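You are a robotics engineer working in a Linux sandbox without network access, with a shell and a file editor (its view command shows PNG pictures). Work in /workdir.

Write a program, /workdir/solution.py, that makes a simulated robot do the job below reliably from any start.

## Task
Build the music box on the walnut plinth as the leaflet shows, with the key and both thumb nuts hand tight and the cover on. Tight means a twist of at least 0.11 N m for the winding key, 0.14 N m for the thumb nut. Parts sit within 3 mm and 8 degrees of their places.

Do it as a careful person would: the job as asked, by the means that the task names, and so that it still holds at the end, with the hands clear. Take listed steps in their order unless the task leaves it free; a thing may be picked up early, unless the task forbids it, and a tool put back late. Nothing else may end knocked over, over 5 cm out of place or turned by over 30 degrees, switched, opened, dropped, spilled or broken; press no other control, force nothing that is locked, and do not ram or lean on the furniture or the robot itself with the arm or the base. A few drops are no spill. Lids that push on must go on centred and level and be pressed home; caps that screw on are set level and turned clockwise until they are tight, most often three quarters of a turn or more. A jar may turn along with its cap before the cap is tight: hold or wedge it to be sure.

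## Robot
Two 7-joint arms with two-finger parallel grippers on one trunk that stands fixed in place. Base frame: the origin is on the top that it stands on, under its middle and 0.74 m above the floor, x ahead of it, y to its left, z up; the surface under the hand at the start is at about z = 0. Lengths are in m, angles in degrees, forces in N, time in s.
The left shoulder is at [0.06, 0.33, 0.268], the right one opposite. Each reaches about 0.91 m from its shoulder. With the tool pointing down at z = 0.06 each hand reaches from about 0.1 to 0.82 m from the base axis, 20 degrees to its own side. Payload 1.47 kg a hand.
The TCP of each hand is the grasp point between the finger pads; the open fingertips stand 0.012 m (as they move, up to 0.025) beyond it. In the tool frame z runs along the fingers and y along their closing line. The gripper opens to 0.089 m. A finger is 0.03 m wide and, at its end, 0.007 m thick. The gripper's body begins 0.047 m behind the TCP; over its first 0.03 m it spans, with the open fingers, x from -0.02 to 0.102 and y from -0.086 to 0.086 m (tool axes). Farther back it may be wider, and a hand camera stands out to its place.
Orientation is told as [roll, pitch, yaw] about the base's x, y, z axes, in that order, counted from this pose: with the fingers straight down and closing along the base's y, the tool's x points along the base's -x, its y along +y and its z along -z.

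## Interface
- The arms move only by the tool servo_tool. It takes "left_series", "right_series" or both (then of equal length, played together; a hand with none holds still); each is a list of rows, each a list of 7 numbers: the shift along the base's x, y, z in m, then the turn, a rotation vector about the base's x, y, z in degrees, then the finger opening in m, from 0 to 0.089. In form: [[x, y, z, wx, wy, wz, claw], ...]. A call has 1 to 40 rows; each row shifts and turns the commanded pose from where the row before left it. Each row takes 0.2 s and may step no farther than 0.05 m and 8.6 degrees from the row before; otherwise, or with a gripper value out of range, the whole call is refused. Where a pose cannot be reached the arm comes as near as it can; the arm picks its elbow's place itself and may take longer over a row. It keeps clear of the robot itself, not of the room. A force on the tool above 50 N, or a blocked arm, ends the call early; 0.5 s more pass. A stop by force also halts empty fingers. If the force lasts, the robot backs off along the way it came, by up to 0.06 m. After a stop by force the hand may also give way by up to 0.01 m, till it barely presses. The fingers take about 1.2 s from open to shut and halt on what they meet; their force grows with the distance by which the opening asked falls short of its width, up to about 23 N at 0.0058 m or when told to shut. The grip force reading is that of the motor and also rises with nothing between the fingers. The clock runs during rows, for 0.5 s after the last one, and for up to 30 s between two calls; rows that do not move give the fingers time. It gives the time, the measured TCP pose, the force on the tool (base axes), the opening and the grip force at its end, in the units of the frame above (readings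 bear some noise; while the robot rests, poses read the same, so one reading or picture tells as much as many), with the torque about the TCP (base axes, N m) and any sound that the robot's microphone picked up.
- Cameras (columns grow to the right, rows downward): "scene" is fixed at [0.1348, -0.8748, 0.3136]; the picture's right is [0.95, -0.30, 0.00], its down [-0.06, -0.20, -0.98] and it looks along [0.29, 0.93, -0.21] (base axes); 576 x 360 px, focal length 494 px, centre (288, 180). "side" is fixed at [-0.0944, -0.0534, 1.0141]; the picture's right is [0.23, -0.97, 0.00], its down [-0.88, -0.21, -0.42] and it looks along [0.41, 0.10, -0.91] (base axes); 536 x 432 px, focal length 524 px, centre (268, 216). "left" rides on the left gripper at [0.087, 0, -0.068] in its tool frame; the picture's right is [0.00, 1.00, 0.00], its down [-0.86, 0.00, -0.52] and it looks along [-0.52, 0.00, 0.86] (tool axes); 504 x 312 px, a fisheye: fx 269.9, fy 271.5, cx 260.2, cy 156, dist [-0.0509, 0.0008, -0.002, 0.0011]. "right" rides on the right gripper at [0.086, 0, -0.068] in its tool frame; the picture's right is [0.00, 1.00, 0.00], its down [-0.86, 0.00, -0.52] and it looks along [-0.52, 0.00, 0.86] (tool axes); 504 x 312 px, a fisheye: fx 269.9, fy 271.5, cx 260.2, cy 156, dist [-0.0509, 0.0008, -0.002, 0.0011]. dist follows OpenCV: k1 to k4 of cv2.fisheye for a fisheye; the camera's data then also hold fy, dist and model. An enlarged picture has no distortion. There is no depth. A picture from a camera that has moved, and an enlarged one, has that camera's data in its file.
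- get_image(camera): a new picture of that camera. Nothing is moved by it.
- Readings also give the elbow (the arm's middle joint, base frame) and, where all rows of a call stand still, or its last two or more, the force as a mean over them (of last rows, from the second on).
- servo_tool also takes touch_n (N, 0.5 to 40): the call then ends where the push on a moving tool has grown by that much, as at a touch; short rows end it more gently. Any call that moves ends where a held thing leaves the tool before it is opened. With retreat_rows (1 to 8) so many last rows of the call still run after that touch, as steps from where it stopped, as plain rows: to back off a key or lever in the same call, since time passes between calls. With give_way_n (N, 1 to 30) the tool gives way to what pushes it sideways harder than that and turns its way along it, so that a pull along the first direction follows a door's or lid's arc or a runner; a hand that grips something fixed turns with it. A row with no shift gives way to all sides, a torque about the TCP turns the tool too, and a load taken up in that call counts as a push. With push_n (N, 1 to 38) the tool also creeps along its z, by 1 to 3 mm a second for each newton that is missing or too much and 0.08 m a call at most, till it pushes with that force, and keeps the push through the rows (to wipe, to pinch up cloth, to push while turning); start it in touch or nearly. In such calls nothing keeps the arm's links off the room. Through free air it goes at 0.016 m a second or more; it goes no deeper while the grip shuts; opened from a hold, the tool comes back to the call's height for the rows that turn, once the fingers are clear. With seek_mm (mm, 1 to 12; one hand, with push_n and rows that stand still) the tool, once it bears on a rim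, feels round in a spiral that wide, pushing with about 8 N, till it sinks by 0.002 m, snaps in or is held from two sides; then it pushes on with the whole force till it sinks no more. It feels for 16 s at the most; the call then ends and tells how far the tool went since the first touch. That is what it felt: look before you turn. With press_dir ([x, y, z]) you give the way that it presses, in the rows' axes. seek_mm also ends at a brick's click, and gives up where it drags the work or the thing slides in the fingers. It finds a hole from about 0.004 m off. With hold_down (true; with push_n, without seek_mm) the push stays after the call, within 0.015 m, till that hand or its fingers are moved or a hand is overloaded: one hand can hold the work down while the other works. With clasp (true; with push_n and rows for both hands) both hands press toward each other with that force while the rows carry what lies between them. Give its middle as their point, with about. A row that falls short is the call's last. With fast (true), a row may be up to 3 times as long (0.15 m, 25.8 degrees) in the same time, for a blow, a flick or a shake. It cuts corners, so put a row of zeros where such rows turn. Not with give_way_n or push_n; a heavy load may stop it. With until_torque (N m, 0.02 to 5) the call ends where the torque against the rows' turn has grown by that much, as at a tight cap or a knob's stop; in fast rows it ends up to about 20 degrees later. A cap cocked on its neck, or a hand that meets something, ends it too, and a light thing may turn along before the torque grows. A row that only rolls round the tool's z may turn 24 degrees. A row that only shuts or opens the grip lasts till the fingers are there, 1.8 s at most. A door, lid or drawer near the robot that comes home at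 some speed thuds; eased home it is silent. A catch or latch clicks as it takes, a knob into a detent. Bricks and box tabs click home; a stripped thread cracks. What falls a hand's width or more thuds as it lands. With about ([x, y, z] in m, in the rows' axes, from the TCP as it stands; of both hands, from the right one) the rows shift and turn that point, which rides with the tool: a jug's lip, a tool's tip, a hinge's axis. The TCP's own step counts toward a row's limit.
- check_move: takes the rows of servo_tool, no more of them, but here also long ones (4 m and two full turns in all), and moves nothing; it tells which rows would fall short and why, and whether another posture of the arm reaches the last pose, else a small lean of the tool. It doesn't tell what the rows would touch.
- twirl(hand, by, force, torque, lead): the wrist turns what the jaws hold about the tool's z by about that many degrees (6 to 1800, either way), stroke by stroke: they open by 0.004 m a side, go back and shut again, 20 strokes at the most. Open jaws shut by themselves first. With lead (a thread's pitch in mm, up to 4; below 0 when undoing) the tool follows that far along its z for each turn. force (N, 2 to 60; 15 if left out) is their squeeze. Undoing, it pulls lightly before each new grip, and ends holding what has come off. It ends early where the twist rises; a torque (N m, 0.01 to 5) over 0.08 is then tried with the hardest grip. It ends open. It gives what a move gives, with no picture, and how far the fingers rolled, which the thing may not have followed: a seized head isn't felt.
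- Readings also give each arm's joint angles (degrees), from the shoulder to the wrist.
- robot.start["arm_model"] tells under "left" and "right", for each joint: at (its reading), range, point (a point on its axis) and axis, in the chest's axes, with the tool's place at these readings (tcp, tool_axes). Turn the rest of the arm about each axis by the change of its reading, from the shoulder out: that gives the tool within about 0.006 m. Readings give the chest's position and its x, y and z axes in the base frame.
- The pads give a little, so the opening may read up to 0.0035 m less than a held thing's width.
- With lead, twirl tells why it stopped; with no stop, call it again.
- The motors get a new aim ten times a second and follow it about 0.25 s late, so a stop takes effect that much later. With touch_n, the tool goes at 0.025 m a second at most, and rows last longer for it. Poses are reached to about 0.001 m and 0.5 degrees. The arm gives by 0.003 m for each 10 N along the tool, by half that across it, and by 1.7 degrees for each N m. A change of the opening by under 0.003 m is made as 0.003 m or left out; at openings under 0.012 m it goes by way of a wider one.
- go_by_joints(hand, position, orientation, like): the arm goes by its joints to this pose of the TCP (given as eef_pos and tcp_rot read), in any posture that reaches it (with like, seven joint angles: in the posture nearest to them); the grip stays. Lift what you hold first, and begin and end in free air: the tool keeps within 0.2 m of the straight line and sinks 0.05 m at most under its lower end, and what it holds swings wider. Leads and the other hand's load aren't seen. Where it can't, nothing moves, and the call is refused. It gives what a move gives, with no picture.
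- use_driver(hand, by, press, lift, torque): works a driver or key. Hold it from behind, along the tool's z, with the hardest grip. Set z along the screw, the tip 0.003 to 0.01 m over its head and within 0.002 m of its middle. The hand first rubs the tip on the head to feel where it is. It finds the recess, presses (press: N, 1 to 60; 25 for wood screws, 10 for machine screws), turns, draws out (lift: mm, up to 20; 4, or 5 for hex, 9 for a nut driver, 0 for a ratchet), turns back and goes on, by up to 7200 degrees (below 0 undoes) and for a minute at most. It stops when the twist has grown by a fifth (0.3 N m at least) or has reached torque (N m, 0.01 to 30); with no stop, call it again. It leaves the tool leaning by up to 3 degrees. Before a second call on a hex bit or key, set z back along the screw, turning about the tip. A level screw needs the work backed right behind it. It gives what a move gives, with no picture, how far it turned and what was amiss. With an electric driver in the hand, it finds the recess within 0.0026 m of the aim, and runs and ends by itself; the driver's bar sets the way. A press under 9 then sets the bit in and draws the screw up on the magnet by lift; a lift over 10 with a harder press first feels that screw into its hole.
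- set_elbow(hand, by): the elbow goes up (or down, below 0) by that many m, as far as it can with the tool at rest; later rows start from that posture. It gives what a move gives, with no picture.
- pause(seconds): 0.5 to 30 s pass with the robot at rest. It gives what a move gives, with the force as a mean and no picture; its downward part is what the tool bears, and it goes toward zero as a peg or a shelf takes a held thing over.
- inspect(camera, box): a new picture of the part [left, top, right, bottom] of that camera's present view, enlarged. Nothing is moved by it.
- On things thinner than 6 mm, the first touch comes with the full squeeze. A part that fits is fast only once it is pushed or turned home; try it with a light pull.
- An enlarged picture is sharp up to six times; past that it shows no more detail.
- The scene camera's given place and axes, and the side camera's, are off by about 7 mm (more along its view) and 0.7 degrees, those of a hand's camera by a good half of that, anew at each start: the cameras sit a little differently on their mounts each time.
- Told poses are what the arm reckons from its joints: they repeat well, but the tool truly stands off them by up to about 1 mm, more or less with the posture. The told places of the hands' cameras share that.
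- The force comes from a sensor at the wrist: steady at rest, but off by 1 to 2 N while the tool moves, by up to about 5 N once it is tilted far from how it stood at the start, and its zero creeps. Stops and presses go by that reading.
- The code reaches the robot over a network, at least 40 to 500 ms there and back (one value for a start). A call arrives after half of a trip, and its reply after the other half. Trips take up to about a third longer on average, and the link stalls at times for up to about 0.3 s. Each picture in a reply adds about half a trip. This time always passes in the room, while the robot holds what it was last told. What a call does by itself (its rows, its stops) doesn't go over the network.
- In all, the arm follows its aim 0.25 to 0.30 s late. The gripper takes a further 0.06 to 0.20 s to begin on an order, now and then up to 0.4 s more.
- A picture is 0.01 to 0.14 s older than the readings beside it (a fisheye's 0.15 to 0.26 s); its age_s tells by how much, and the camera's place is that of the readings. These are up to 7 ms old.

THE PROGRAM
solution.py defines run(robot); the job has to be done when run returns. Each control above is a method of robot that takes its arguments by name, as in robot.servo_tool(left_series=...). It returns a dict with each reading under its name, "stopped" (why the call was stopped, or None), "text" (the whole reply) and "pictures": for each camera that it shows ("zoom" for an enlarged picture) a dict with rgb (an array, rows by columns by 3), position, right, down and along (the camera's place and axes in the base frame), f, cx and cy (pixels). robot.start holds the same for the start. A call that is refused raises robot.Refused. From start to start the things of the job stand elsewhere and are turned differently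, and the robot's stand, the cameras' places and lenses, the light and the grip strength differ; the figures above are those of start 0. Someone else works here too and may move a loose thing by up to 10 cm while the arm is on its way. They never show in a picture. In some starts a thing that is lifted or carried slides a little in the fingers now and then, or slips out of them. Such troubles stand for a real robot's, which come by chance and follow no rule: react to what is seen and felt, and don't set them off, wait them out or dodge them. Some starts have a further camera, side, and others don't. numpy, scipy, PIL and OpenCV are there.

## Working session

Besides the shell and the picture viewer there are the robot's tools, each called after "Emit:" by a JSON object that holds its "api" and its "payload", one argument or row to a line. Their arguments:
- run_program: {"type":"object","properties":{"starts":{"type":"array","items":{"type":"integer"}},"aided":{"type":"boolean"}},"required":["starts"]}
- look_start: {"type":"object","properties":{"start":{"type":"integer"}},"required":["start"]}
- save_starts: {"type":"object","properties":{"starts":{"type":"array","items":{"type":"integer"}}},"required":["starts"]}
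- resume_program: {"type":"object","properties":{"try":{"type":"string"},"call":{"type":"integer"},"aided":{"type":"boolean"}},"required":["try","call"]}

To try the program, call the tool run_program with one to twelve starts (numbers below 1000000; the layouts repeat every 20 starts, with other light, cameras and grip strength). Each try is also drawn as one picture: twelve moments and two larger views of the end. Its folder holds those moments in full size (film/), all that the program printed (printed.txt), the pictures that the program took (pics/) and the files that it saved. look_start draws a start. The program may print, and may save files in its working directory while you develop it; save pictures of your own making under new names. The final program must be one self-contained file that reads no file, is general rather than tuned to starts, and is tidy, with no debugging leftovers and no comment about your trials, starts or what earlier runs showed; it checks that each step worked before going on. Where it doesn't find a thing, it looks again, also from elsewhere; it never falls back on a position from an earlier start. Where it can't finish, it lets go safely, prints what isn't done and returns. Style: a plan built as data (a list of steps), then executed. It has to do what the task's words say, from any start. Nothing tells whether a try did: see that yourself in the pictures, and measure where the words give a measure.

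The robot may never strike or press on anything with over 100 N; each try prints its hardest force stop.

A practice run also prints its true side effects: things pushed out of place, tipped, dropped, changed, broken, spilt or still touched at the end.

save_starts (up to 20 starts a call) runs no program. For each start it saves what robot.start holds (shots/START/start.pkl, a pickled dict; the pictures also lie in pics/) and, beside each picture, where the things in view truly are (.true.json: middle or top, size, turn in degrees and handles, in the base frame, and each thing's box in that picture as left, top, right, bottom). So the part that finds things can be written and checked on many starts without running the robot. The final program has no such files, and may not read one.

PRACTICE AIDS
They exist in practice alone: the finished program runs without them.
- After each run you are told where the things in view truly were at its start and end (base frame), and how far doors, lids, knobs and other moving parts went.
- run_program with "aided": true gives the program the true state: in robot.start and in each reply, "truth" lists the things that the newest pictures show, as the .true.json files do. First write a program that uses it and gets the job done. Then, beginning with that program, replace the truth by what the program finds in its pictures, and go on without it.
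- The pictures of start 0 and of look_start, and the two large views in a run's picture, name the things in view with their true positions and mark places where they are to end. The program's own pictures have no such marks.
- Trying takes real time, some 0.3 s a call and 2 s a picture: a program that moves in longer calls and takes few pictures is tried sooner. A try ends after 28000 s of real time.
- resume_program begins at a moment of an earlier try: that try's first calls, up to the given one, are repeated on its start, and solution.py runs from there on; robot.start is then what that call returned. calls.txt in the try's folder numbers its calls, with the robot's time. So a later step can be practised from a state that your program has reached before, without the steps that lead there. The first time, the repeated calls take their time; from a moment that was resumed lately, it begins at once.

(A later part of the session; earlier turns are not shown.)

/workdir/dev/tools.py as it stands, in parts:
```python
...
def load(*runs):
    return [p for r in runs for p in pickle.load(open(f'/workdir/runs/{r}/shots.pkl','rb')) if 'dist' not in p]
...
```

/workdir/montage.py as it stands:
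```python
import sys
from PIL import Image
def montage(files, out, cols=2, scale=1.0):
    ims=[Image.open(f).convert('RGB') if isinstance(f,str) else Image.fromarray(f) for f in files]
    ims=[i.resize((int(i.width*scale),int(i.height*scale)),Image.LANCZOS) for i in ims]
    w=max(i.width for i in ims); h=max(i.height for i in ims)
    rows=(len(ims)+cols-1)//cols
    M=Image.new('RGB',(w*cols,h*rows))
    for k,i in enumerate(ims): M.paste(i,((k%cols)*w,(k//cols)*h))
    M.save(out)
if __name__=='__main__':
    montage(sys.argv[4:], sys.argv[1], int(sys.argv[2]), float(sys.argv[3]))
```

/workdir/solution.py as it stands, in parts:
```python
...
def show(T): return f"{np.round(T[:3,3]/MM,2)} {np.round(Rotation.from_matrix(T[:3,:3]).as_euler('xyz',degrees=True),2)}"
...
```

```bash
cd /workdir && cat src/i_work.py; echo ------; cat dev/dbg.py; echo -----; cat dev/e5.py; echo -----; cat dev/r1.py; echo ----; cat dev/see.sh
```

```text
# ---------------------------------------------------------------------------
# Picking and placing
# ---------------------------------------------------------------------------

@dataclass
class Grasp:
    """The tool's pose in a part's frame, and how wide the fingers are shut on it and open round it (m)."""
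    tool: np.ndarray
    width: float
    opening: float


@functools.lru_cache(None)
def clears_itself(kind, width, tool):
    return gap(gripper_shape(round(width) + 2), np.reshape(tool, (4, 4)), kind.shape, np.eye(4), 2 * MM) > 0.3 * MM


def grasps(kind, poses, straight=False):
    """(cost, grasp) that come from above at each of the poses and keep the fingertips off what the part rests on."""
    leans, asides = ((0,), (0,)) if straight else (np.arange(-180, 180, 7.5), (0, 4, -4, 8, -8, 11, -11))
    ups = np.array([T[2, :3] for T in poses])
    for grip, flip, lean in itertools.product(kind.grips, (1, -1), leans):
        across, at = flip * np.array(grip.across, float), np.multiply(grip.at, MM)
        along = np.sin(np.radians(lean)) * np.cross(across, -Z) - np.cos(np.radians(lean)) * Z
        tilts = np.degrees(np.arccos(np.clip(-ups @ along, -1, 1)))
        if tilts.max() > 48 or np.abs(ups @ across).max() > 0.45:
            continue
        axes = np.column_stack([np.cross(across, along), across, along])
        for aside in asides:
            corners = np.array([(s * 14.5 - aside, t * grip.width / 2, 0) for s in (1, -1) for t in (1, -1)]) * MM @ axes.T + at
            heights = (corners @ ups.T).min(0) - (kind.shape.corners @ ups.T).min(0)
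            depth = min(grip.depth * MM, ((heights - 0.7 * MM) / (-ups @ along)).min())
            if depth >= 1.5 * MM:
                tool = pose(axes, at) @ shift((-aside * MM, 0, depth - fingertip(grip.width) * MM))
                askew = abs((lean + 45) % 90 - 45)
                cost = tilts.sum() / 30 + askew / 20 + (tilts.max() / 30) ** 2 + abs(aside) / 4 + 3 * (1 - depth / (grip.depth * MM))
                yield cost, Grasp(tool, grip.width * MM, (grip.width + 10) * MM)


def gripper_cost(hand, thing, at, grasp):
    """The cost of the gripper's coming down on a part at a pose, and of its closing there, among the other things."""
    if not clears_itself(thing.kind, grasp.width / MM, tuple(grasp.tool.round(4).flat)):
        return np.inf
    T, others = at @ grasp.tool, hand.bench.standing(thing)
    stages = [(grasp.width, 0)] + [(grasp.opening, rise) for rise in (0, 0.012, 0.025, 0.045)]
    room = 0.01
    for opening, rise in stages:
        shape, P = gripper_shape(round(opening / MM)), shift(Z * rise) @ T
        if apply(P, shape.corners)[:, 2].min() < hand.bench.level - 2.5 * MM:
            return np.inf
        for other, Q in others:
            if np.linalg.norm(apply(Q, other.middle) - T[:3, 3]) < other.radius + 0.2:
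                room = min(room, gap(shape, P, other, Q, room))
        if room < -0.7 * MM:
            return np.inf
    costs = hand.postures(T, alone=True)[1]
    return costs[0] + 0.5 * max(0, 3 - room / MM) if len(costs) else np.inf


@dataclass
class Hold:
    """A hand with its grasp on a part at a pose."""
    hand: Hand
    grasp: Grasp
    at: np.ndarray

    @property
    def tool(self):
        return self.at @ self.grasp.tool


def best_hold(hand, thing, grasp, poses):
    """The cost and the hold at the best of these poses."""
    for cost, at in cheapest([(0, at) for at in poses], lambda at: gripper_cost(hand, thing, at, grasp), slack=0.5):
        return cost, Hold(hand, grasp, at)
    return np.inf, None


def plan_carry(hand, thing, goals, straight):
    """The cost and the holds at both ends of the best way to carry a part to one of its goals in one hand."""
    placings = {}

    def placing(grasp):
        key = grasp.tool.round(5).tobytes()
        if key not in placings:
            placings[key] = best_hold(hand, thing, grasp, goals)
        return placings[key]

    def cost_of(hold):
        cost = gripper_cost(hand, thing, hold.at, hold.grasp)
        return cost if cost == np.inf else cost + placing(hold.grasp)[0]

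    options = [(cost, Hold(hand, grasp, start)) for start in present_poses(thing)
               for cost, grasp in grasps(thing.kind, (start, goals[0]), straight)]
    for cost, hold in cheapest(options, cost_of, slack=0.5):
        return cost, [hold, placing(hold.grasp)[1]]
    return np.inf, None


def meeting_cost(shape, giver, taker, camera):
    """The cost of two grasps on one part at once, and of what the giver hides from the taker's camera."""
    if angle(giver.tool[:3, 2], taker.tool[:3, 2]) < 70:
        return np.inf
    room = min(gap(gripper_shape(round(a / MM)), giver.tool, gripper_shape(round(b / MM)), taker.tool @ shift(Z * -back), 4 * MM)
               for a, b, back in ((giver.width, taker.opening, 0), (giver.width, taker.opening, 0.02), (giver.opening, taker.width, 0)))
    eye, back = (taker.tool @ shift(Z * -0.015) @ camera)[:3, 3], inverse(giver.tool)
    hidden = gripper_shape(round(giver.width / MM)).opaque.hides(apply(back, shape.points[shape.visible(eye)]), apply(back, eye))
    return 4 - room / MM + 10 * hidden.mean() ** 2 if room > MM else np.inf


def meeting_place(hand, thing, giver, taker):
    """The cost and the part's pose where it is best handed over, each hand coming from its own side."""
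    a, b = giver.tool[:3, 2], taker.tool[:3, 2]
    between = unit(a - b)
    down = unit(a + b + 0.01 * giver.tool[:3, 0])
    axes = pose(np.column_stack([np.cross(between, down) * hand.side, -between * hand.side, -down]))
    options = [(height * 10 + abs(yaw) / 40, shift((x, 0, height)) @ turn(Z * yaw) @ inverse(axes))
               for x in (0.3, 0.38) for height in (0.12, 0.16, 0.22) for yaw in (0, 25, -25)]
    best = cheapest(options, lambda T: gripper_cost(hand, thing, T, giver) + gripper_cost(hand.other, thing, T, taker), slack=0.5)
    return best[0] if best else (np.inf, None)


def plan_handover(hand, thing, goals, straight):
    """The cost and the holds of the best way to take a part in one hand and mount it with the other."""
    firsts = [(cost, Hold(hand, grasp, start)) for start in present_poses(thing) for cost, grasp in grasps(thing.kind, [start])]
    firsts = cheapest(firsts, lambda hold: gripper_cost(hand, thing, hold.at, hold.grasp), 24)
    lasts = cheapest(list(grasps(thing.kind, goals[:1], straight)), lambda grasp: best_hold(hand.other, thing, grasp, goals)[0], 6)
    options = [(a + b, (first, Grasp(twin @ last.tool, last.width, last.opening), twin))
               for a, first in firsts for b, last in lasts for twin in thing.kind.twins[::max(1, thing.kind.folds // 8)]]
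    plans = [(np.inf, None)]
    for cost, (first, last, twin) in cheapest(options, lambda o: meeting_cost(thing.shape, o[0].grasp, o[1], hand.other.camera), 4, 1):
        more, place = meeting_place(hand, thing, first.grasp, last)
        final = best_hold(hand.other, thing, last, [goal @ inverse(twin) for goal in goals])[1]
        plans.append((cost + more, [first, Hold(hand, first.grasp, place), Hold(hand.other, last, place), final]))
    return min(plans, key=lambda plan: plan[0])


def present_poses(thing):
    return [thing.pose @ twin for twin in thing.kind.twins] if thing.kind.folds == ROUND else [thing.pose]


def spare_poses(hand, thing):
    """Poses of a thing, lying as it does now, on a bare stretch of the table."""
    spots = np.array([(x, y * hand.side, hand.bench.level) for x in np.arange(0.18, 0.44, 0.01) for y in np.arange(-0.1, 0.36, 0.01)])
    clear = [shape.hull.distance(apply(inverse(T), spots + 0.005 * Z)) for shape, T in hand.bench.standing(thing)]
    clear.append(np.linalg.norm((spots - hand.chain.shoulder)[:, :2], axis=1) - 0.16)
    spot = spots[np.argmax(np.minimum(np.min(clear, 0), 0.09) - 0.1 * np.linalg.norm(spots - thing.middle, axis=1))]
    rest = min(thing.kind.rests, key=lambda rest: abs(rest[2, 2] - thing.pose[2, 2]))
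    return [shift(spot) @ T @ rest for T in turns(Z, 12)]


def lower(hand, target, touch=4.0, pace=1.0 * MM):
    """Goes slowly to a pose; tells whether it touched something on the way."""
    return bool(hand.glide(target, pace, touch_n=touch))


def close_on(hand, thing, grasp, back, prior):
    """Comes up to a part against the direction 'back', correcting by what the camera sees, and shuts the fingers."""
    for distance in (0.025, 0.004):
        if lower(hand, shift(back * distance) @ thing.pose @ grasp.tool, 6, 5 * MM):
            raise Trouble(f'the fingers met something on the way to the {thing.name}')
        if not track(hand, thing, hand.look(thing.middle, thing.shape.radius + 0.008), prior):
            raise Trouble(f'the {thing.name} is not where it was')
    target = thing.pose @ grasp.tool
    hand.settle(shift(back * 0.004) @ target)
    if not lower(hand, target):
        hand.settle(target)
    hand.open_to(0)
    if not -4.5 * MM < hand.width - grasp.width < 2.5 * MM:
        raise Trouble(f'the fingers did not close on the {thing.name}')
    hand.held, hand.hold = thing, inverse(hand.pose) @ thing.pose


def look_at_load(hand):
    thing = hand.held
    if not check_hold(hand, hand.look(apply(hand.pose @ hand.hold, thing.shape.middle), thing.shape.radius + 0.008)):
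        raise Trouble(f'the {thing.name} is not seen in the fingers')


def pick(hold, thing):
    hand, thing.pose = hold.hand, hold.at
    hand.open_to(hold.grasp.opening)
    hand.travel(hold.tool, 0.04)
    close_on(hand, thing, hold.grasp, Z, stiffness((0.6, 0.6, 0.3), 0.6))
    hand.glide(shift(Z * 0.02) @ hand.pose, 4 * MM)
    look_at_load(hand)


def hand_over(giver, taker):
    thing = giver.hand.held
    giver.hand.go(giver.at @ inverse(giver.hand.hold))
    look_at_load(giver.hand)
    thing.pose = giver.hand.pose @ giver.hand.hold
    taker.hand.open_to(taker.grasp.opening)
    taker.hand.go(thing.pose @ taker.grasp.tool @ shift(Z * -0.09))
    close_on(taker.hand, thing, taker.grasp, -taker.tool[:3, 2], stiffness(1, 0.6))
    giver.hand.open_to(giver.grasp.opening)
    giver.hand.held = None
    giver.hand.glide(giver.hand.pose @ shift(Z * -0.09), 0.01)
    park(giver.hand)
    look_at_load(taker.hand)


def line_up(hand, host, seat, rise):
    """Holds the part straight above its seat, correcting by what the camera sees of both."""
    thing = hand.held
    hand.expect_free(hand.glide(shift(Z * rise) @ host.pose @ seat @ inverse(hand.hold), 4 * MM, touch_n=6))
    held_at = apply(hand.pose @ hand.hold, thing.shape.middle)
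    near, wide = hand.look(held_at, thing.shape.radius + 0.008), hand.look(host.middle, 0.09)
    if not check_hold(hand, near):
        raise Trouble(f'the {thing.name} is not seen in the fingers')
    if not track(hand, host, wide, stiffness((1, 1, 0.2), (0.1, 0.1, 1))):
        raise Trouble(f'the {host.name} is not where it was')


def put(hand, host, seat, entry, depth):
    """Lowers the held part to its seat; tells how far above it the part came to rest."""
    hand.travel(shift(Z * entry) @ host.pose @ seat @ inverse(hand.hold), 0.02)
    for rise in (0.012, 0.004):
        line_up(hand, host, seat, entry + rise)
    target = host.pose @ seat @ inverse(hand.hold)
    hand.settle(shift(Z * (entry + 0.002)) @ target, hand.hold[:3, 3])
    if not lower(hand, shift(Z * (entry - 0.003)) @ target, pace=0.5 * MM):
        for touch in (4, 6, 9):
            force = hand.reading('force') * (1, 1, 0)
            aside = np.round(force / max(1.0, np.abs(force).max())) * MM
            drop = target[2, 3] + entry - depth - 0.002 - hand.pose[2, 3]
            if drop < -0.003:
                hand.glide(shift(aside) @ hand.pose)
                lower(hand, shift(Z * drop) @ hand.pose, touch)
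    return hand.pose[2, 3] - target[2, 3]


def set_down(hand, goal):
    """Lowers the held part to a pose on the table."""
    hand.travel(goal @ inverse(hand.hold), 0.02)
    look_at_load(hand)
    hand.expect_free(hand.glide(shift(Z * 0.004) @ goal @ inverse(hand.hold), 4 * MM, touch_n=6))
    lower(hand, shift(Z * -0.002) @ goal @ inverse(hand.hold), 2.5, 0.5 * MM)


def let_go(hand, opening):
    thing = hand.held
    thing.pose = hand.pose @ hand.hold
    hand.open_to(opening)
    hand.held = None
    hand.glide(shift(Z * 0.05) @ hand.pose, 8 * MM)


def park(hand):
    hand.travel(shift((0.3, 0.36 * hand.side, 0.3)) @ turn(Z * -20 * hand.side) @ DOWN)


KINDS = {'plinth': PLINTH, 'bedplate': BEDPLATE, 'spring barrel': BARREL, 'winding key': KEY, 'cylinder': CYLINDER,
         'governor': GOVERNOR, 'comb': COMB, 'first thumb nut': NUT, 'second thumb nut': NUT, 'cover': COVER,
         'movement board': MOVEMENT_BOARD, 'cover board': COVER_BOARD, 'leaflet': LEAFLET}
------


# ======== development only ========
import time, pickle, os, sys
from PIL import Image
np.set_printoptions(precision=2,suppress=True,linewidth=200)
def show(T): return f"{np.round(T[:3,3]/MM,2)} {np.round(Rotation.from_matrix(T[:3,:3]).as_euler('xyz',degrees=True),2)}"
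NAMES={id(k.shape):n.split()[-1] for n,k in KINDS.items()}
NAMES[id(OPEN_FINGERS)]='fingers'
class DBG: n=0; t0=time.time(); bench=None; calls=0; views=[]
def log(*a):
    with open('log.txt','a') as f: _log(f,*a)
def _log(f,*a): print('[%4d %6.1f %5.0f]'%(DBG.calls,DBG.bench.readings['time_s'] if DBG.bench else 0,time.time()-DBG.t0),*a,file=f)
def overlay(v,items):
    im=v.rgb.copy()
    for sh,T in items:
        i=sh.visible(apply(inverse(T),v.eye)); P=apply(T,sh.points[i]); P=P[v.unblocked(P)][::2]; uv=v.project(P)[0]
        for x,y in np.round(uv[v.inside(uv,1)]).astype(int): im[y,x]=(0,255,255); im[y,x+1]=(0,255,255)
    return im
_call=Bench.call
def call(self,control,**k):
    DBG.bench=self; DBG.calls+=1
    try: r=_call(self,control,**k)
    except self.robot.Refused as e: log('REFUSED',control,e); raise
    if control in('servo_tool','go_by_joints','twirl'):
        h=k.get('hand') or ('left' if 'left_series' in k else 'right'); H=[x for x in self.hands if x.name==h][0]
        extra={a:b for a,b in k.items() if a in('touch_n','push_n','until_torque','seek_mm','by','torque','lead')}
        rows=k.get(h+'_series'); d=np.round(np.sum(rows,0)[:6]*[1e3,1e3,1e3,1,1,1],2) if rows else ''
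        log(control[:5],h[0],len(rows) if rows else '',d,extra or '','->',np.round(np.array(r[h+'_eef_pos'])*1e3,1),r[h+'_tcp_rot'],'F',r[h+'_force'],'Tz',r[h+'_wrist_torque'][2],'w %.1f'%(r[h+'_grip_width']*1e3),'q',np.round(r[h+'_joint angles']).astype(int),'room %.0f'%(1e3*H.room(H.joints[None],False)[0]),(r['stopped'] or '')[:70],*[l for l in r['text'].split('\n') if not l.startswith(("stopped","left joints","right joints","left_",'right_','chest','time_s','truth'))])
    return r
Bench.call=call
_fit=fit
def fit(shape,T,views,*a,**k):
    R=_fit(shape,T,views,*a,**k)
    if getattr(DBG,'quiet',False): return R
    others=k.get('others',a[2] if len(a)>2 else ())
    DBG.n+=1; n=NAMES[id(shape)]; o=offset(T,R,shape.middle)
    log(f'FIT {DBG.n} {n}',show(R),'moved',o[:3]/MM,np.degrees(o[3:]),'score %.2f'%edge_score(shape,R,views,others=others))
    Image.fromarray(np.hstack([overlay(v,[(shape,R)]) for v in views])).save(f'fit{DBG.n:03d}_{n}.jpg',quality=90)
    return R
TRUE={'plinth':'walnut plinth','cylinder':'pinned cylinder','governor':'fan governor','comb':'steel comb','cover':'clear cover','leaflet':'music box leaflet','first thumb nut':'thumb nut','second thumb nut':'thumb nut'}
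def from_truth(bench,truth):
    truth=list(truth)
    for n,t in bench.things.items():
        m=[x for x in truth if x['name']==TRUE.get(n,n)]
        if not m: log('no truth for',n); continue
        x=m[0]; truth.remove(x); mid=t.shape.middle*(1,1,1)
        if n=='plinth': mid=np.array([0,0,.03])
        tilt=x['tilt'] if n=='winding key' else 0
        t.pose=shift(np.array(x['centre'])+[0,0,0.0007])@turn(Z*x['yaw'])@turn(X*tilt)@shift(-mid)
-----
SEATS={'bedplate':('plinth',(0,0,24),36),'spring barrel':('bedplate',(-54,8,6),24),'winding key':('bedplate',(-54,8,22),8),
'cylinder':('bedplate',(11,12,21.5),11.5),'governor':('bedplate',(66,8,6),8),'comb':('plinth',(11,-21,34.8),25.2),
'first thumb nut':('plinth',(-14,-21,44.8),15.2),'second thumb nut':('plinth',(36,-21,44.8),15.2),'cover':('plinth',(0,0,18),6)}
def save(bench,tag):
    pickle.dump({'poses':{n:(t.pose,t.mounted) for n,t in bench.things.items()},'hands':[(h.camera,h.opening,h.held and h.held.name,h.hold) for h in bench.hands],'level':bench.level,'start':{k:v for k,v in DBG.start.items()}},open(f'state_{tag}.pkl','wb'))
    log('SAVED',tag)
def restore(robot,path):
    S=pickle.load(open(path,'rb')); now=robot.start; robot.start=S['start']; DBG.start=S['start']
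    bench=Bench(robot,KINDS); bench.readings=now; DBG.bench=bench; bench.level=S['level']; bench.walls=(-0.75,0.58)
    for n,(p,m) in S['poses'].items(): bench.things[n].pose,bench.things[n].mounted=p,m
    for h,(m,o,held,hold) in zip(bench.hands,S['hands']): h.camera,h.opening,h.held,h.hold=m,o,held and bench.things[held],hold
    return bench
def refresh(bench,*names):
    tr=bench.robot.get_image(camera='scene').get('truth',[])+bench.readings.get('truth',[])
    for n in names:
        t=bench.things[n]; m=[x for x in tr if x['name']==TRUE.get(n,n)]
        if not m: log('no truth',n); continue
        x=min(m,key=lambda x:np.linalg.norm(np.array(x['centre'])-t.middle)); mid=t.shape.middle
        t.pose=shift(np.array(x['centre'])+[0,0,0.0007])@turn(Z*x['yaw'])@turn(X*(x['tilt'] if n=='winding key' else 0))@shift(-mid)
def simple(bench,H,name):
    T=bench.things; t=T[name]; host,seat,entry=SEATS[name]; host=T[host]; seat=shift(np.array(seat)*MM)
    log('study',study(H,t))
    cost,t.pose,g,goal=plan_move(H,t,[host.pose@seat@w for w in t.kind.twins],0)
    log('plan',cost,show(g.tool),show(goal))
    pick(H,t,g); log('hold',show(H.hold),'planned',show(inverse(g.tool)))
    log('put',put(H,host,inverse(host.pose)@goal,entry*MM,entry*MM)/MM)
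    let_go(H,g.opening); t.mounted=True
    track(H,t,H.look(t.middle,t.shape.radius+0.01),stiffness(1,1))
    log('rel',show(inverse(host.pose)@t.pose))
def snap(H,point,radius,name):
    v=H.look(point,radius); Image.fromarray(v.rgb).save(f'snap_{name}.jpg',quality=90); return v
def tr(bench,*names):
    for x in bench.robot.get_image(camera='scene').get('truth',[]):
        if any(n in x['name'] for n in names): log('TRUTH',x['name'],x['centre'],x['yaw'],x['tilt'])
-----
def roll(H,a,step=15,**k):
    n=int(np.ceil(abs(a)/step)); return H.play([np.array([0,0,0,0,0,-a/n])]*n,**k)
def run(robot):
    bench=restore(robot,'/workdir/runs/021_start15/state_keyon.pkl'); L,R=bench.hands; T=bench.things
    t=T['winding key']; sg=np.sign(R.chain.axes[6]@R.chain.tool[:3,2]); log(sg)
    for k in range(8):
        R.open_to(0.045); roll(R,-180,20); R.open_to(0)
        for part in range(3):
            s=roll(R,60 if k or part else 40,push_n=3,until_torque=0.12); log(bench.readings['right_wrist_torque'])
            if s: break
        tr(bench,'key','plinth')
        if s: break
    save(bench,'snug')
    for k in range(10):
        roll(R,3); R.pause(); log(bench.readings['right_wrist_torque']); tr(bench,'key','plinth')
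    snap(R,apply(R.pose@R.hold,t.shape.middle),0.035,'on')
----
#!/bin/sh
cd /workdir; d=$(ls -d runs/${1:-}* | tail -1); echo $d; tail -n +${2:-1} $d/log.txt | sed -E 's/ q \[[^]]*\]//; s/ +/ /g; s/-?0\. /0 /g' | cut -c1-260; python3 montage.py pics/t.png 4 0.8 $(ls -tr $d/*.jpg | tail -${3:-12})
```

```bash
cd /workdir && ls runs | tr '\n' ' '; echo; ls runs/023*; cat dev/r3.py; echo; cat dev/sv.py; echo; cat dev/tools.py; cat dev/offline.py; cat dev/c8.py
```

```text
002_start0 003_start0 004_start15 005_start15 006_start15 007_start15 008_start15 009_start15 010_start15 011_start15 012_start15 013_start15 014_start15 015_start20 015_start21 015_start22 015_start23 015_start24 015_start25 015_start26 015_start27 015_start28 015_start29 016_start15 017_start15 018_start15 019_start15 020_start15 021_start15 022_start15 023_start15 
calls.txt
film
film.png
log.txt
pics
printed.txt
snap_on.jpg
solution.py
state_snug.pkl
def run(robot):
    bench=Bench(robot,KINDS); DBG.bench=bench; L,R=bench.hands; T=bench.things; out=[]
    _look=Hand.look
    def look(self,point,radius):
        v=_look(self,point,radius)
        out.append(dict(tag=tag,hand=self.name,png=cv2.imencode('.png',v.rgb)[1],f=v.f,cx=v.centre[0]+.5,cy=v.centre[1]+.5,told=v.told,tool=self.pose,width=self.width,point=np.array(point)))
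        return v
    Hand.look=look
    tr=robot.start['truth']
    def overlook(H,p):
        try: return view_from_elsewhere(H,np.array([*p,0]),0.2,(),(30,20,10,0),0.36)
        except NoWay as e: log('NOWAY',p,e)
    park(R); tag='first'; overlook(L,(0.27,0))
    x=[x for x in tr if x['name']=='walnut plinth'][0]
    T['plinth'].pose=shift([*x['centre'][:2],0])@turn(Z*x['yaw'])
    tag='cal'; calibrate(L,T['plinth'])
    tag='survey'
    for p in ((0.4,0.08),(0.17,0.1),(0.2,0.3),(0.4,0.3)): overlook(L,p)
    tag='wall'; L.look(np.array([0.35,0.6,0]),0.25)
    park(L); tag='cal'; calibrate(R,T['plinth']); tag='survey'
    for p in ((0.17,-0.14),(0.4,-0.15),(0.4,-0.38),(0.2,-0.38)): overlook(R,p)
    seen={}
    for x in tr+robot.get_image(camera='scene')['truth']+robot.get_image(camera='right')['truth']: seen[x['name'],tuple(np.round(x['centre'],3))]=x
    pickle.dump(dict(views=out,mounts={h.name:h.mount for h in bench.hands},level=bench.level,plinth=T['plinth'].pose,truth=list(seen.values())),open('survey.pkl','wb'))

exec(open('/workdir/dev/tools.py').read())
from PIL import Image
def survey(s):
    d=pickle.load(open(sorted(glob.glob(f'/workdir/runs/*_start{s}/survey.pkl'))[-1],'rb'))
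    for v in d['views']:
        T=v['told']; v.update(rgb=cv2.imdecode(v['png'],1),position=T[:3,3],right=T[:3,0],down=T[:3,1],along=T[:3,2])
    return d
STARTS=sorted({int(f.split('start')[1].split('/')[0]) for f in glob.glob('/workdir/runs/*/survey.pkl')})
def in_tool(v):
    T=inverse(v['tool'])@v['told']; return dict(v,position=T[:3,3],right=T[:3,0],down=T[:3,1],along=T[:3,2])
def plate(w,z0,z1,r,ys):
    return prism([(x,z+(z0+z1)/2) for x,z,_ in oblong(w,(z1-z0)/2,r,0)],ys,'robot',ALONG_Y,True)
def m_finger(d):
    S=[]
    for s in(1,-1):
        p=d['pad']
        S+=[plate(d['w'],d['z0'],d['z1'],d['r'],(s*p,s*(p+d['t1']))),plate(d['w2'],d['z2'],d['z3'],d['r2'],(s*(p+d['t1']),s*(p+d['t2'])))]
    sh=Shape(S,spacing=0.5); sh.crease[:]=False; return sh
M['finger']=m_finger
D['finger']=dict(pad=44.4,w=14,z0=-26,z1=11,r=3,t1=2,w2=15,z2=-28,z3=12,r2=2,t2=7)
CAMERA = pose(turn(Y * -31.1)[:3, :3] @ np.array([[0, -1, 0], [1, 0, 0], [0, 0, 1]]), (0.0865, 0, -0.068))
def at(v,T,**k): return dict(v,position=T[:3,3],right=T[:3,0],down=T[:3,1],along=T[:3,2],**k)
def by_tool(v): return at(v,pose(v['told'][:3,:3],(v['tool']@CAMERA)[:3,3]))
M['plinth']=lambda d: PLINTH.shape
def m_finger(d):
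    S=[]
    for s in(1,-1):
        p=d['pad']
        S+=[plate(d['w'],d['z0'],d['z1'],d['r'],(s*p,s*(p+d['t1']))),plate(d['w2'],d['z2'],d['z3'],d['r2'],(s*(p+d['t1']),s*(p+d['t2']))),
            block((-d['w3'],d['w3']),(s*(p+d['t2']),s*(p+d['t3'])),(d['z2'],d['z4']),'robot')]
    sh=Shape(S,spacing=0.5); sh.crease[:]=False; return sh
M['finger']=m_finger
D['finger']=dict(pad=44.4,w=14.3,z0=-26,z1=11.3,r=3,t1=2,w2=15,z2=-28,z3=12,r2=1,t2=7.2,w3=7,t3=14,z4=-1)

import pickle, sys, json, time, glob, os
for f in ('src/a_base.py','src/b_shape.py','src/c_parts.py','src/d_fit.py','dev/models0.py'): exec(open('/workdir/'+f).read())
sys.path.insert(0,'/workdir')
from montage import montage
np.set_printoptions(precision=3,suppress=True,linewidth=170)
def told(p):
    return pose(Rotation.from_matrix(np.column_stack([p['right'],p['down'],p['along']])).as_matrix(),p['position'])
def load(*runs):
    return [p for r in runs for p in pickle.load(open(f'/workdir/runs/{r}/shots.pkl','rb')) if 'dist' not in p]
def overlay(v,items,scale=1.0,crop=None):
    im=cv2.resize(v.rgb,None,fx=scale,fy=scale,interpolation=cv2.INTER_CUBIC)
    for sh,T in items:
        i=sh.visible(apply(inverse(T),v.eye)); P=apply(T,sh.points[i]); P=P[v.unblocked(P)]; uv=v.project(P)[0]
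        for u in uv[v.inside(uv,0)]:
            x,y=np.round((u+0.5)*scale-0.5).astype(int); im[max(0,y-0):y+1,max(0,x-0):x+1]=(0,255,255)
            if scale>=1.0: im[y:y+2,x:x+2]=(0,255,255)
    return im
def rectify(v,T,z,ext,res=6,axes=(0,1,2),grid=5):
    xs=np.arange(ext[0],ext[1],1/res); ys=np.arange(ext[3],ext[2],-1/res)
    G=np.stack([*np.meshgrid(xs,ys),np.full((len(ys),len(xs)),z)],-1)[...,list(axes)]*MM
    im=sample(v.rgb,v.project(apply(T,G))[0]); o=im.copy()
    for x in range(int(np.ceil(ext[0]/grid))*grid,int(ext[1]),grid):
        cv2.line(o,(int((x-ext[0])*res),0),(int((x-ext[0])*res),9999),(0,255,255),1)
        if x%(2*grid)==0: cv2.putText(im,str(x),(int((x-ext[0])*res)+1,10),0,0.35,(255,255,255)); cv2.putText(o,str(x),(int((x-ext[0])*res)+1,10),0,0.35,(255,255,255))
    for y in range(int(np.ceil(ext[2]/grid))*grid,int(ext[3]),grid):
        cv2.line(o,(0,int((ext[3]-y)*res)),(9999,int((ext[3]-y)*res)),(0,255,255),1)
        if y%(2*grid)==0: cv2.putText(im,str(y),(1,int((ext[3]-y)*res)),0,0.35,(255,255,255)); cv2.putText(o,str(y),(1,int((ext[3]-y)*res)),0,0.35,(255,255,255))
    return cv2.addWeighted(im,0.72,o,0.28,0)
def bundle(obs,poses,cams,dims,free,reaches,freecam=True,perview=0.0,verbose=True,fixpose=()):
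    """obs: (shot, camera key, object key); object keys are (model, tag). Poses with tag 'tool' ride on the tool."""
    views={id(p):View(p,np.eye(4)) for p,_,_ in obs}
    off=getattr(bundle,'off',{}); bundle.off=off
    for reach in np.array(reaches)*MM:
        cols={}; n=0
        def col(k,m,sp):
            nonlocal n
            if k not in cols: cols[k]=(n,m,np.broadcast_to(sp,m)); n+=m
            return cols[k][0]
        shapes={m:M[m](dims[m]) for m in {o[0] for _,_,o in obs}}; dS={}
        for m,sh in shapes.items():
            for k in free.get(m,()):
                d=dict(dims[m]); d[k]+=0.01; s2=M[m](d); a,b,*_=s2.edges(); e=sh.edge_of
                dS[m,k]=(a[e]+(b-a)[e]*sh.share[:,None]-sh.points)/0.01/MM
        blocks=[]
        for p,c,o in obs:
            v=views[id(p)]; key=(c,tuple(np.round(p['position'],3))); v.camera=twist(off.get(key,np.zeros(6)),p['position'])@told(p)@cams[c]
            sh=shapes[o[0]]; T=poses[o]; e=Edges(v,sh,T,reach,p.get('others',()),most=1500)
            if not len(e.index): continue
            Js=[(col(o,6,[1e-7]*6 if o in fixpose else [.01]*3+[.2]*3),e.jacobian(apply(T,sh.middle)))]
            Jc=-e.jacobian(v.eye)
            if freecam: Js.append((col(c,6,[.01]*3+[.02]*3),Jc@np.kron(np.eye(2),v.camera[:3,:3])))
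            if perview and not p.get('rigid'): Js.append((col(key,6,[perview*MM]*3+[perview*1e-3]*3),Jc))
            for k in free.get(o[0],()): Js.append((col((o[0],'dim',k),1,.002),((dS[o[0],k][e.index]@T[:3,:3].T)*e.gradient).sum(1)[:,None]))
            blocks.append((e,np.concatenate([np.arange(i,i+J.shape[1]) for i,J in Js]),np.hstack([J for _,J in Js])))
        pr=np.concatenate([sp for _,_,sp in cols.values()])**-2.0; x=np.zeros(n); x0=np.zeros(n)
        for k,(i,m,_) in cols.items():
            if k in off: x0[i:i+6]=off[k]
        for s in reach*np.array([.6,.5,.4,.3,.25,.2,.2]):
            H=np.diag(pr); g=-pr*x0; ss=0; sw=0
            for e,i,J in blocks:
                t,w=e.match(J@x[i],s); ss+=w@(t-J@x[i])**2; sw+=w.sum(); w=w/EDGE_NOISE**2
                H[np.ix_(i,i)]+=J.T@(J*w[:,None]); g[i]+=J.T@(t*w)
            x=np.linalg.solve(H,g)
        for k,(i,m,_) in cols.items():
            if k in poses: poses[k]=twist(x[i:i+6],apply(poses[k],shapes[k[0]].middle))@poses[k]
            elif k in cams: cams[k]=cams[k]@twist(x[i:i+6],np.zeros(3))
            elif m==1: dims[k[0]][k[2]]+=x[i]/MM
            else: off[k]=off.get(k,np.zeros(6))+x[i:i+6]
        if verbose: print('reach',reach,'rms %.3f'%(np.sqrt(ss/sw)/MM),'inl %.2f'%(sw/sum(e.weights.sum() for e,_,_ in blocks)))
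    for p,c,o in obs:
        key=(c,tuple(np.round(p['position'],3))); views[id(p)].camera=twist(off.get(key,np.zeros(6)),p['position'])@told(p)@cams[c]
    return views
def show(T): return f"{np.round(T[:3,3]/MM,2)} {np.round(Rotation.from_matrix(T[:3,:3]).as_euler('xyz',degrees=True),2)}"
def fmt(d): return ', '.join(f'{k}={v:.2f}' for k,v in d.items())

_View=View
def VW(p,cam):
    v=_View(p,np.eye(4)); v.camera=cam; return v
import pickle,sys,json,glob
exec(open('/workdir/solution.py').read())
class FakeRobot:
    class Refused(Exception): pass
    def __init__(s,n): s.start=pickle.load(open(f'/workdir/shots/{n}/start.pkl','rb'))
def truth(s):
    out={}
    for f in glob.glob(f'/workdir/shots/{s}/pics/*.true.json'):
        for t in json.load(open(f))['things']: out[t['name'],tuple(t['centre'])]=t
    return list(out.values())
exec(open('/workdir/dev/offline.py').read())
r=FakeRobot(15); now=dict(r.start)
bench=restore(r,'/workdir/runs/017_start15/state_moved.pkl'); L,R=bench.hands; T=bench.things
now['right_joint angles']=[-10,-48,2,144,2,84,151]; now['left_joint angles']=[41,10,-3,127,1,42,67]; bench.readings=now
t=T['winding key']; host=T['bedplate']; others=bench.standing(t)
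goal=host.pose@shift(np.array((-54,8,22))*MM); goals=[goal@w for w in turns(Z,12)]
for f in plan_carry,plan_handover:
    t0=time.time(); c,H=f(L,t,goals,True); print(c,time.time()-t0)
    for h in H or (): print(h.hand.name,h.grasp.width,show(h.grasp.tool),'|',show(h.at),'|',show(h.tool))
F=[(c,gripper_cost(L,t,t.pose,g),g) for c,g in grasps(t.kind,[t.pose])]
B=[(c,best_hold(R,t,g,goals)[0],g) for c,g in grasps(t.kind,goals[:1],True)]
for c,d,g in B: print('B',c,d,g.width,show(g.tool))
for c,d,g in sorted(F,key=lambda f:f[0]+f[1])[:40]: print('%.1f %.1f'%(c,d),g.width,show(g.tool),[round(float(meeting_cost(t.shape,g,b[2],R.camera)),1) for b in B])
```

View /workdir/start0/pics/000_side.png

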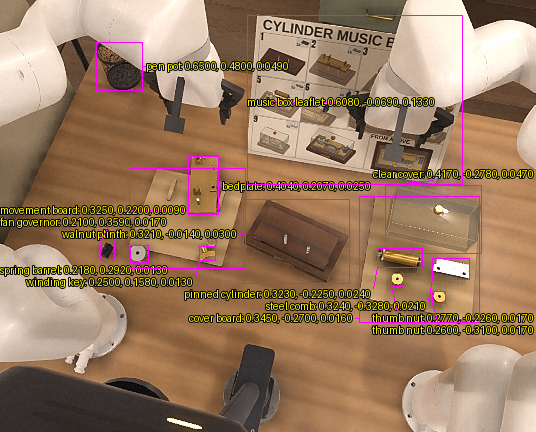

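```bash
cd /workdir && tail -3 runs/023*/calls.txt | cut -c1-200; head -3 runs/023*/calls.txt | cut -c1-200; cat runs/023*/printed.txt | tail -20 | cut -c1-300; python3 - <<'E'
import pickle,numpy as np
exec(open('solution.py').read())
S=pickle.load(open('runs/023_start15/state_snug.pkl','rb'))
for n,(p,m) in S['poses'].items(): print(n,show(p),m)
print(S['level'])
E
```

```text
284 445.6 s get_image
285 447.1 s pause
286 447.4 s inspect
1 2.1 s go_by_joints
2 3.5 s pause
3 3.8 s inspect
plinth [299.92 -20.51  -0.61] [ -0.26   0.02 -89.44] True
bedplate [300.04 -20.51  23.39] [ -0.26   0.02 -89.44] True
spring barrel [307.53  33.56  29.37] [ -0.26   0.02 -89.44] True
winding key [378.58   1.15 119.64] [53.67  0.04  0.41] False
cylinder [ 322.  -240.    24.7] [  0.   0. -87.] False
governor [163.  196.    0.7] [  0.   0. -13.] False
comb [ 322.06 -343.36   16.7 ] [  0.   0. -87.] False
first thumb nut [ 353.  -147.     0.7] [ 0.  0. 67.] False
second thumb nut [ 264.  -329.     8.7] [  0.   0. -87.] False
cover [ 409.  -280.     9.2] [  0.   0. -87.] False
movement board [325.  220.    1.2] [  0.   0. -90.] False
cover board [ 347.  -284.     1.2] [  0.   0. -87.] False
leaflet [590.    0.    1.2] [  0.   0. -88.] False
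-0.0005
```

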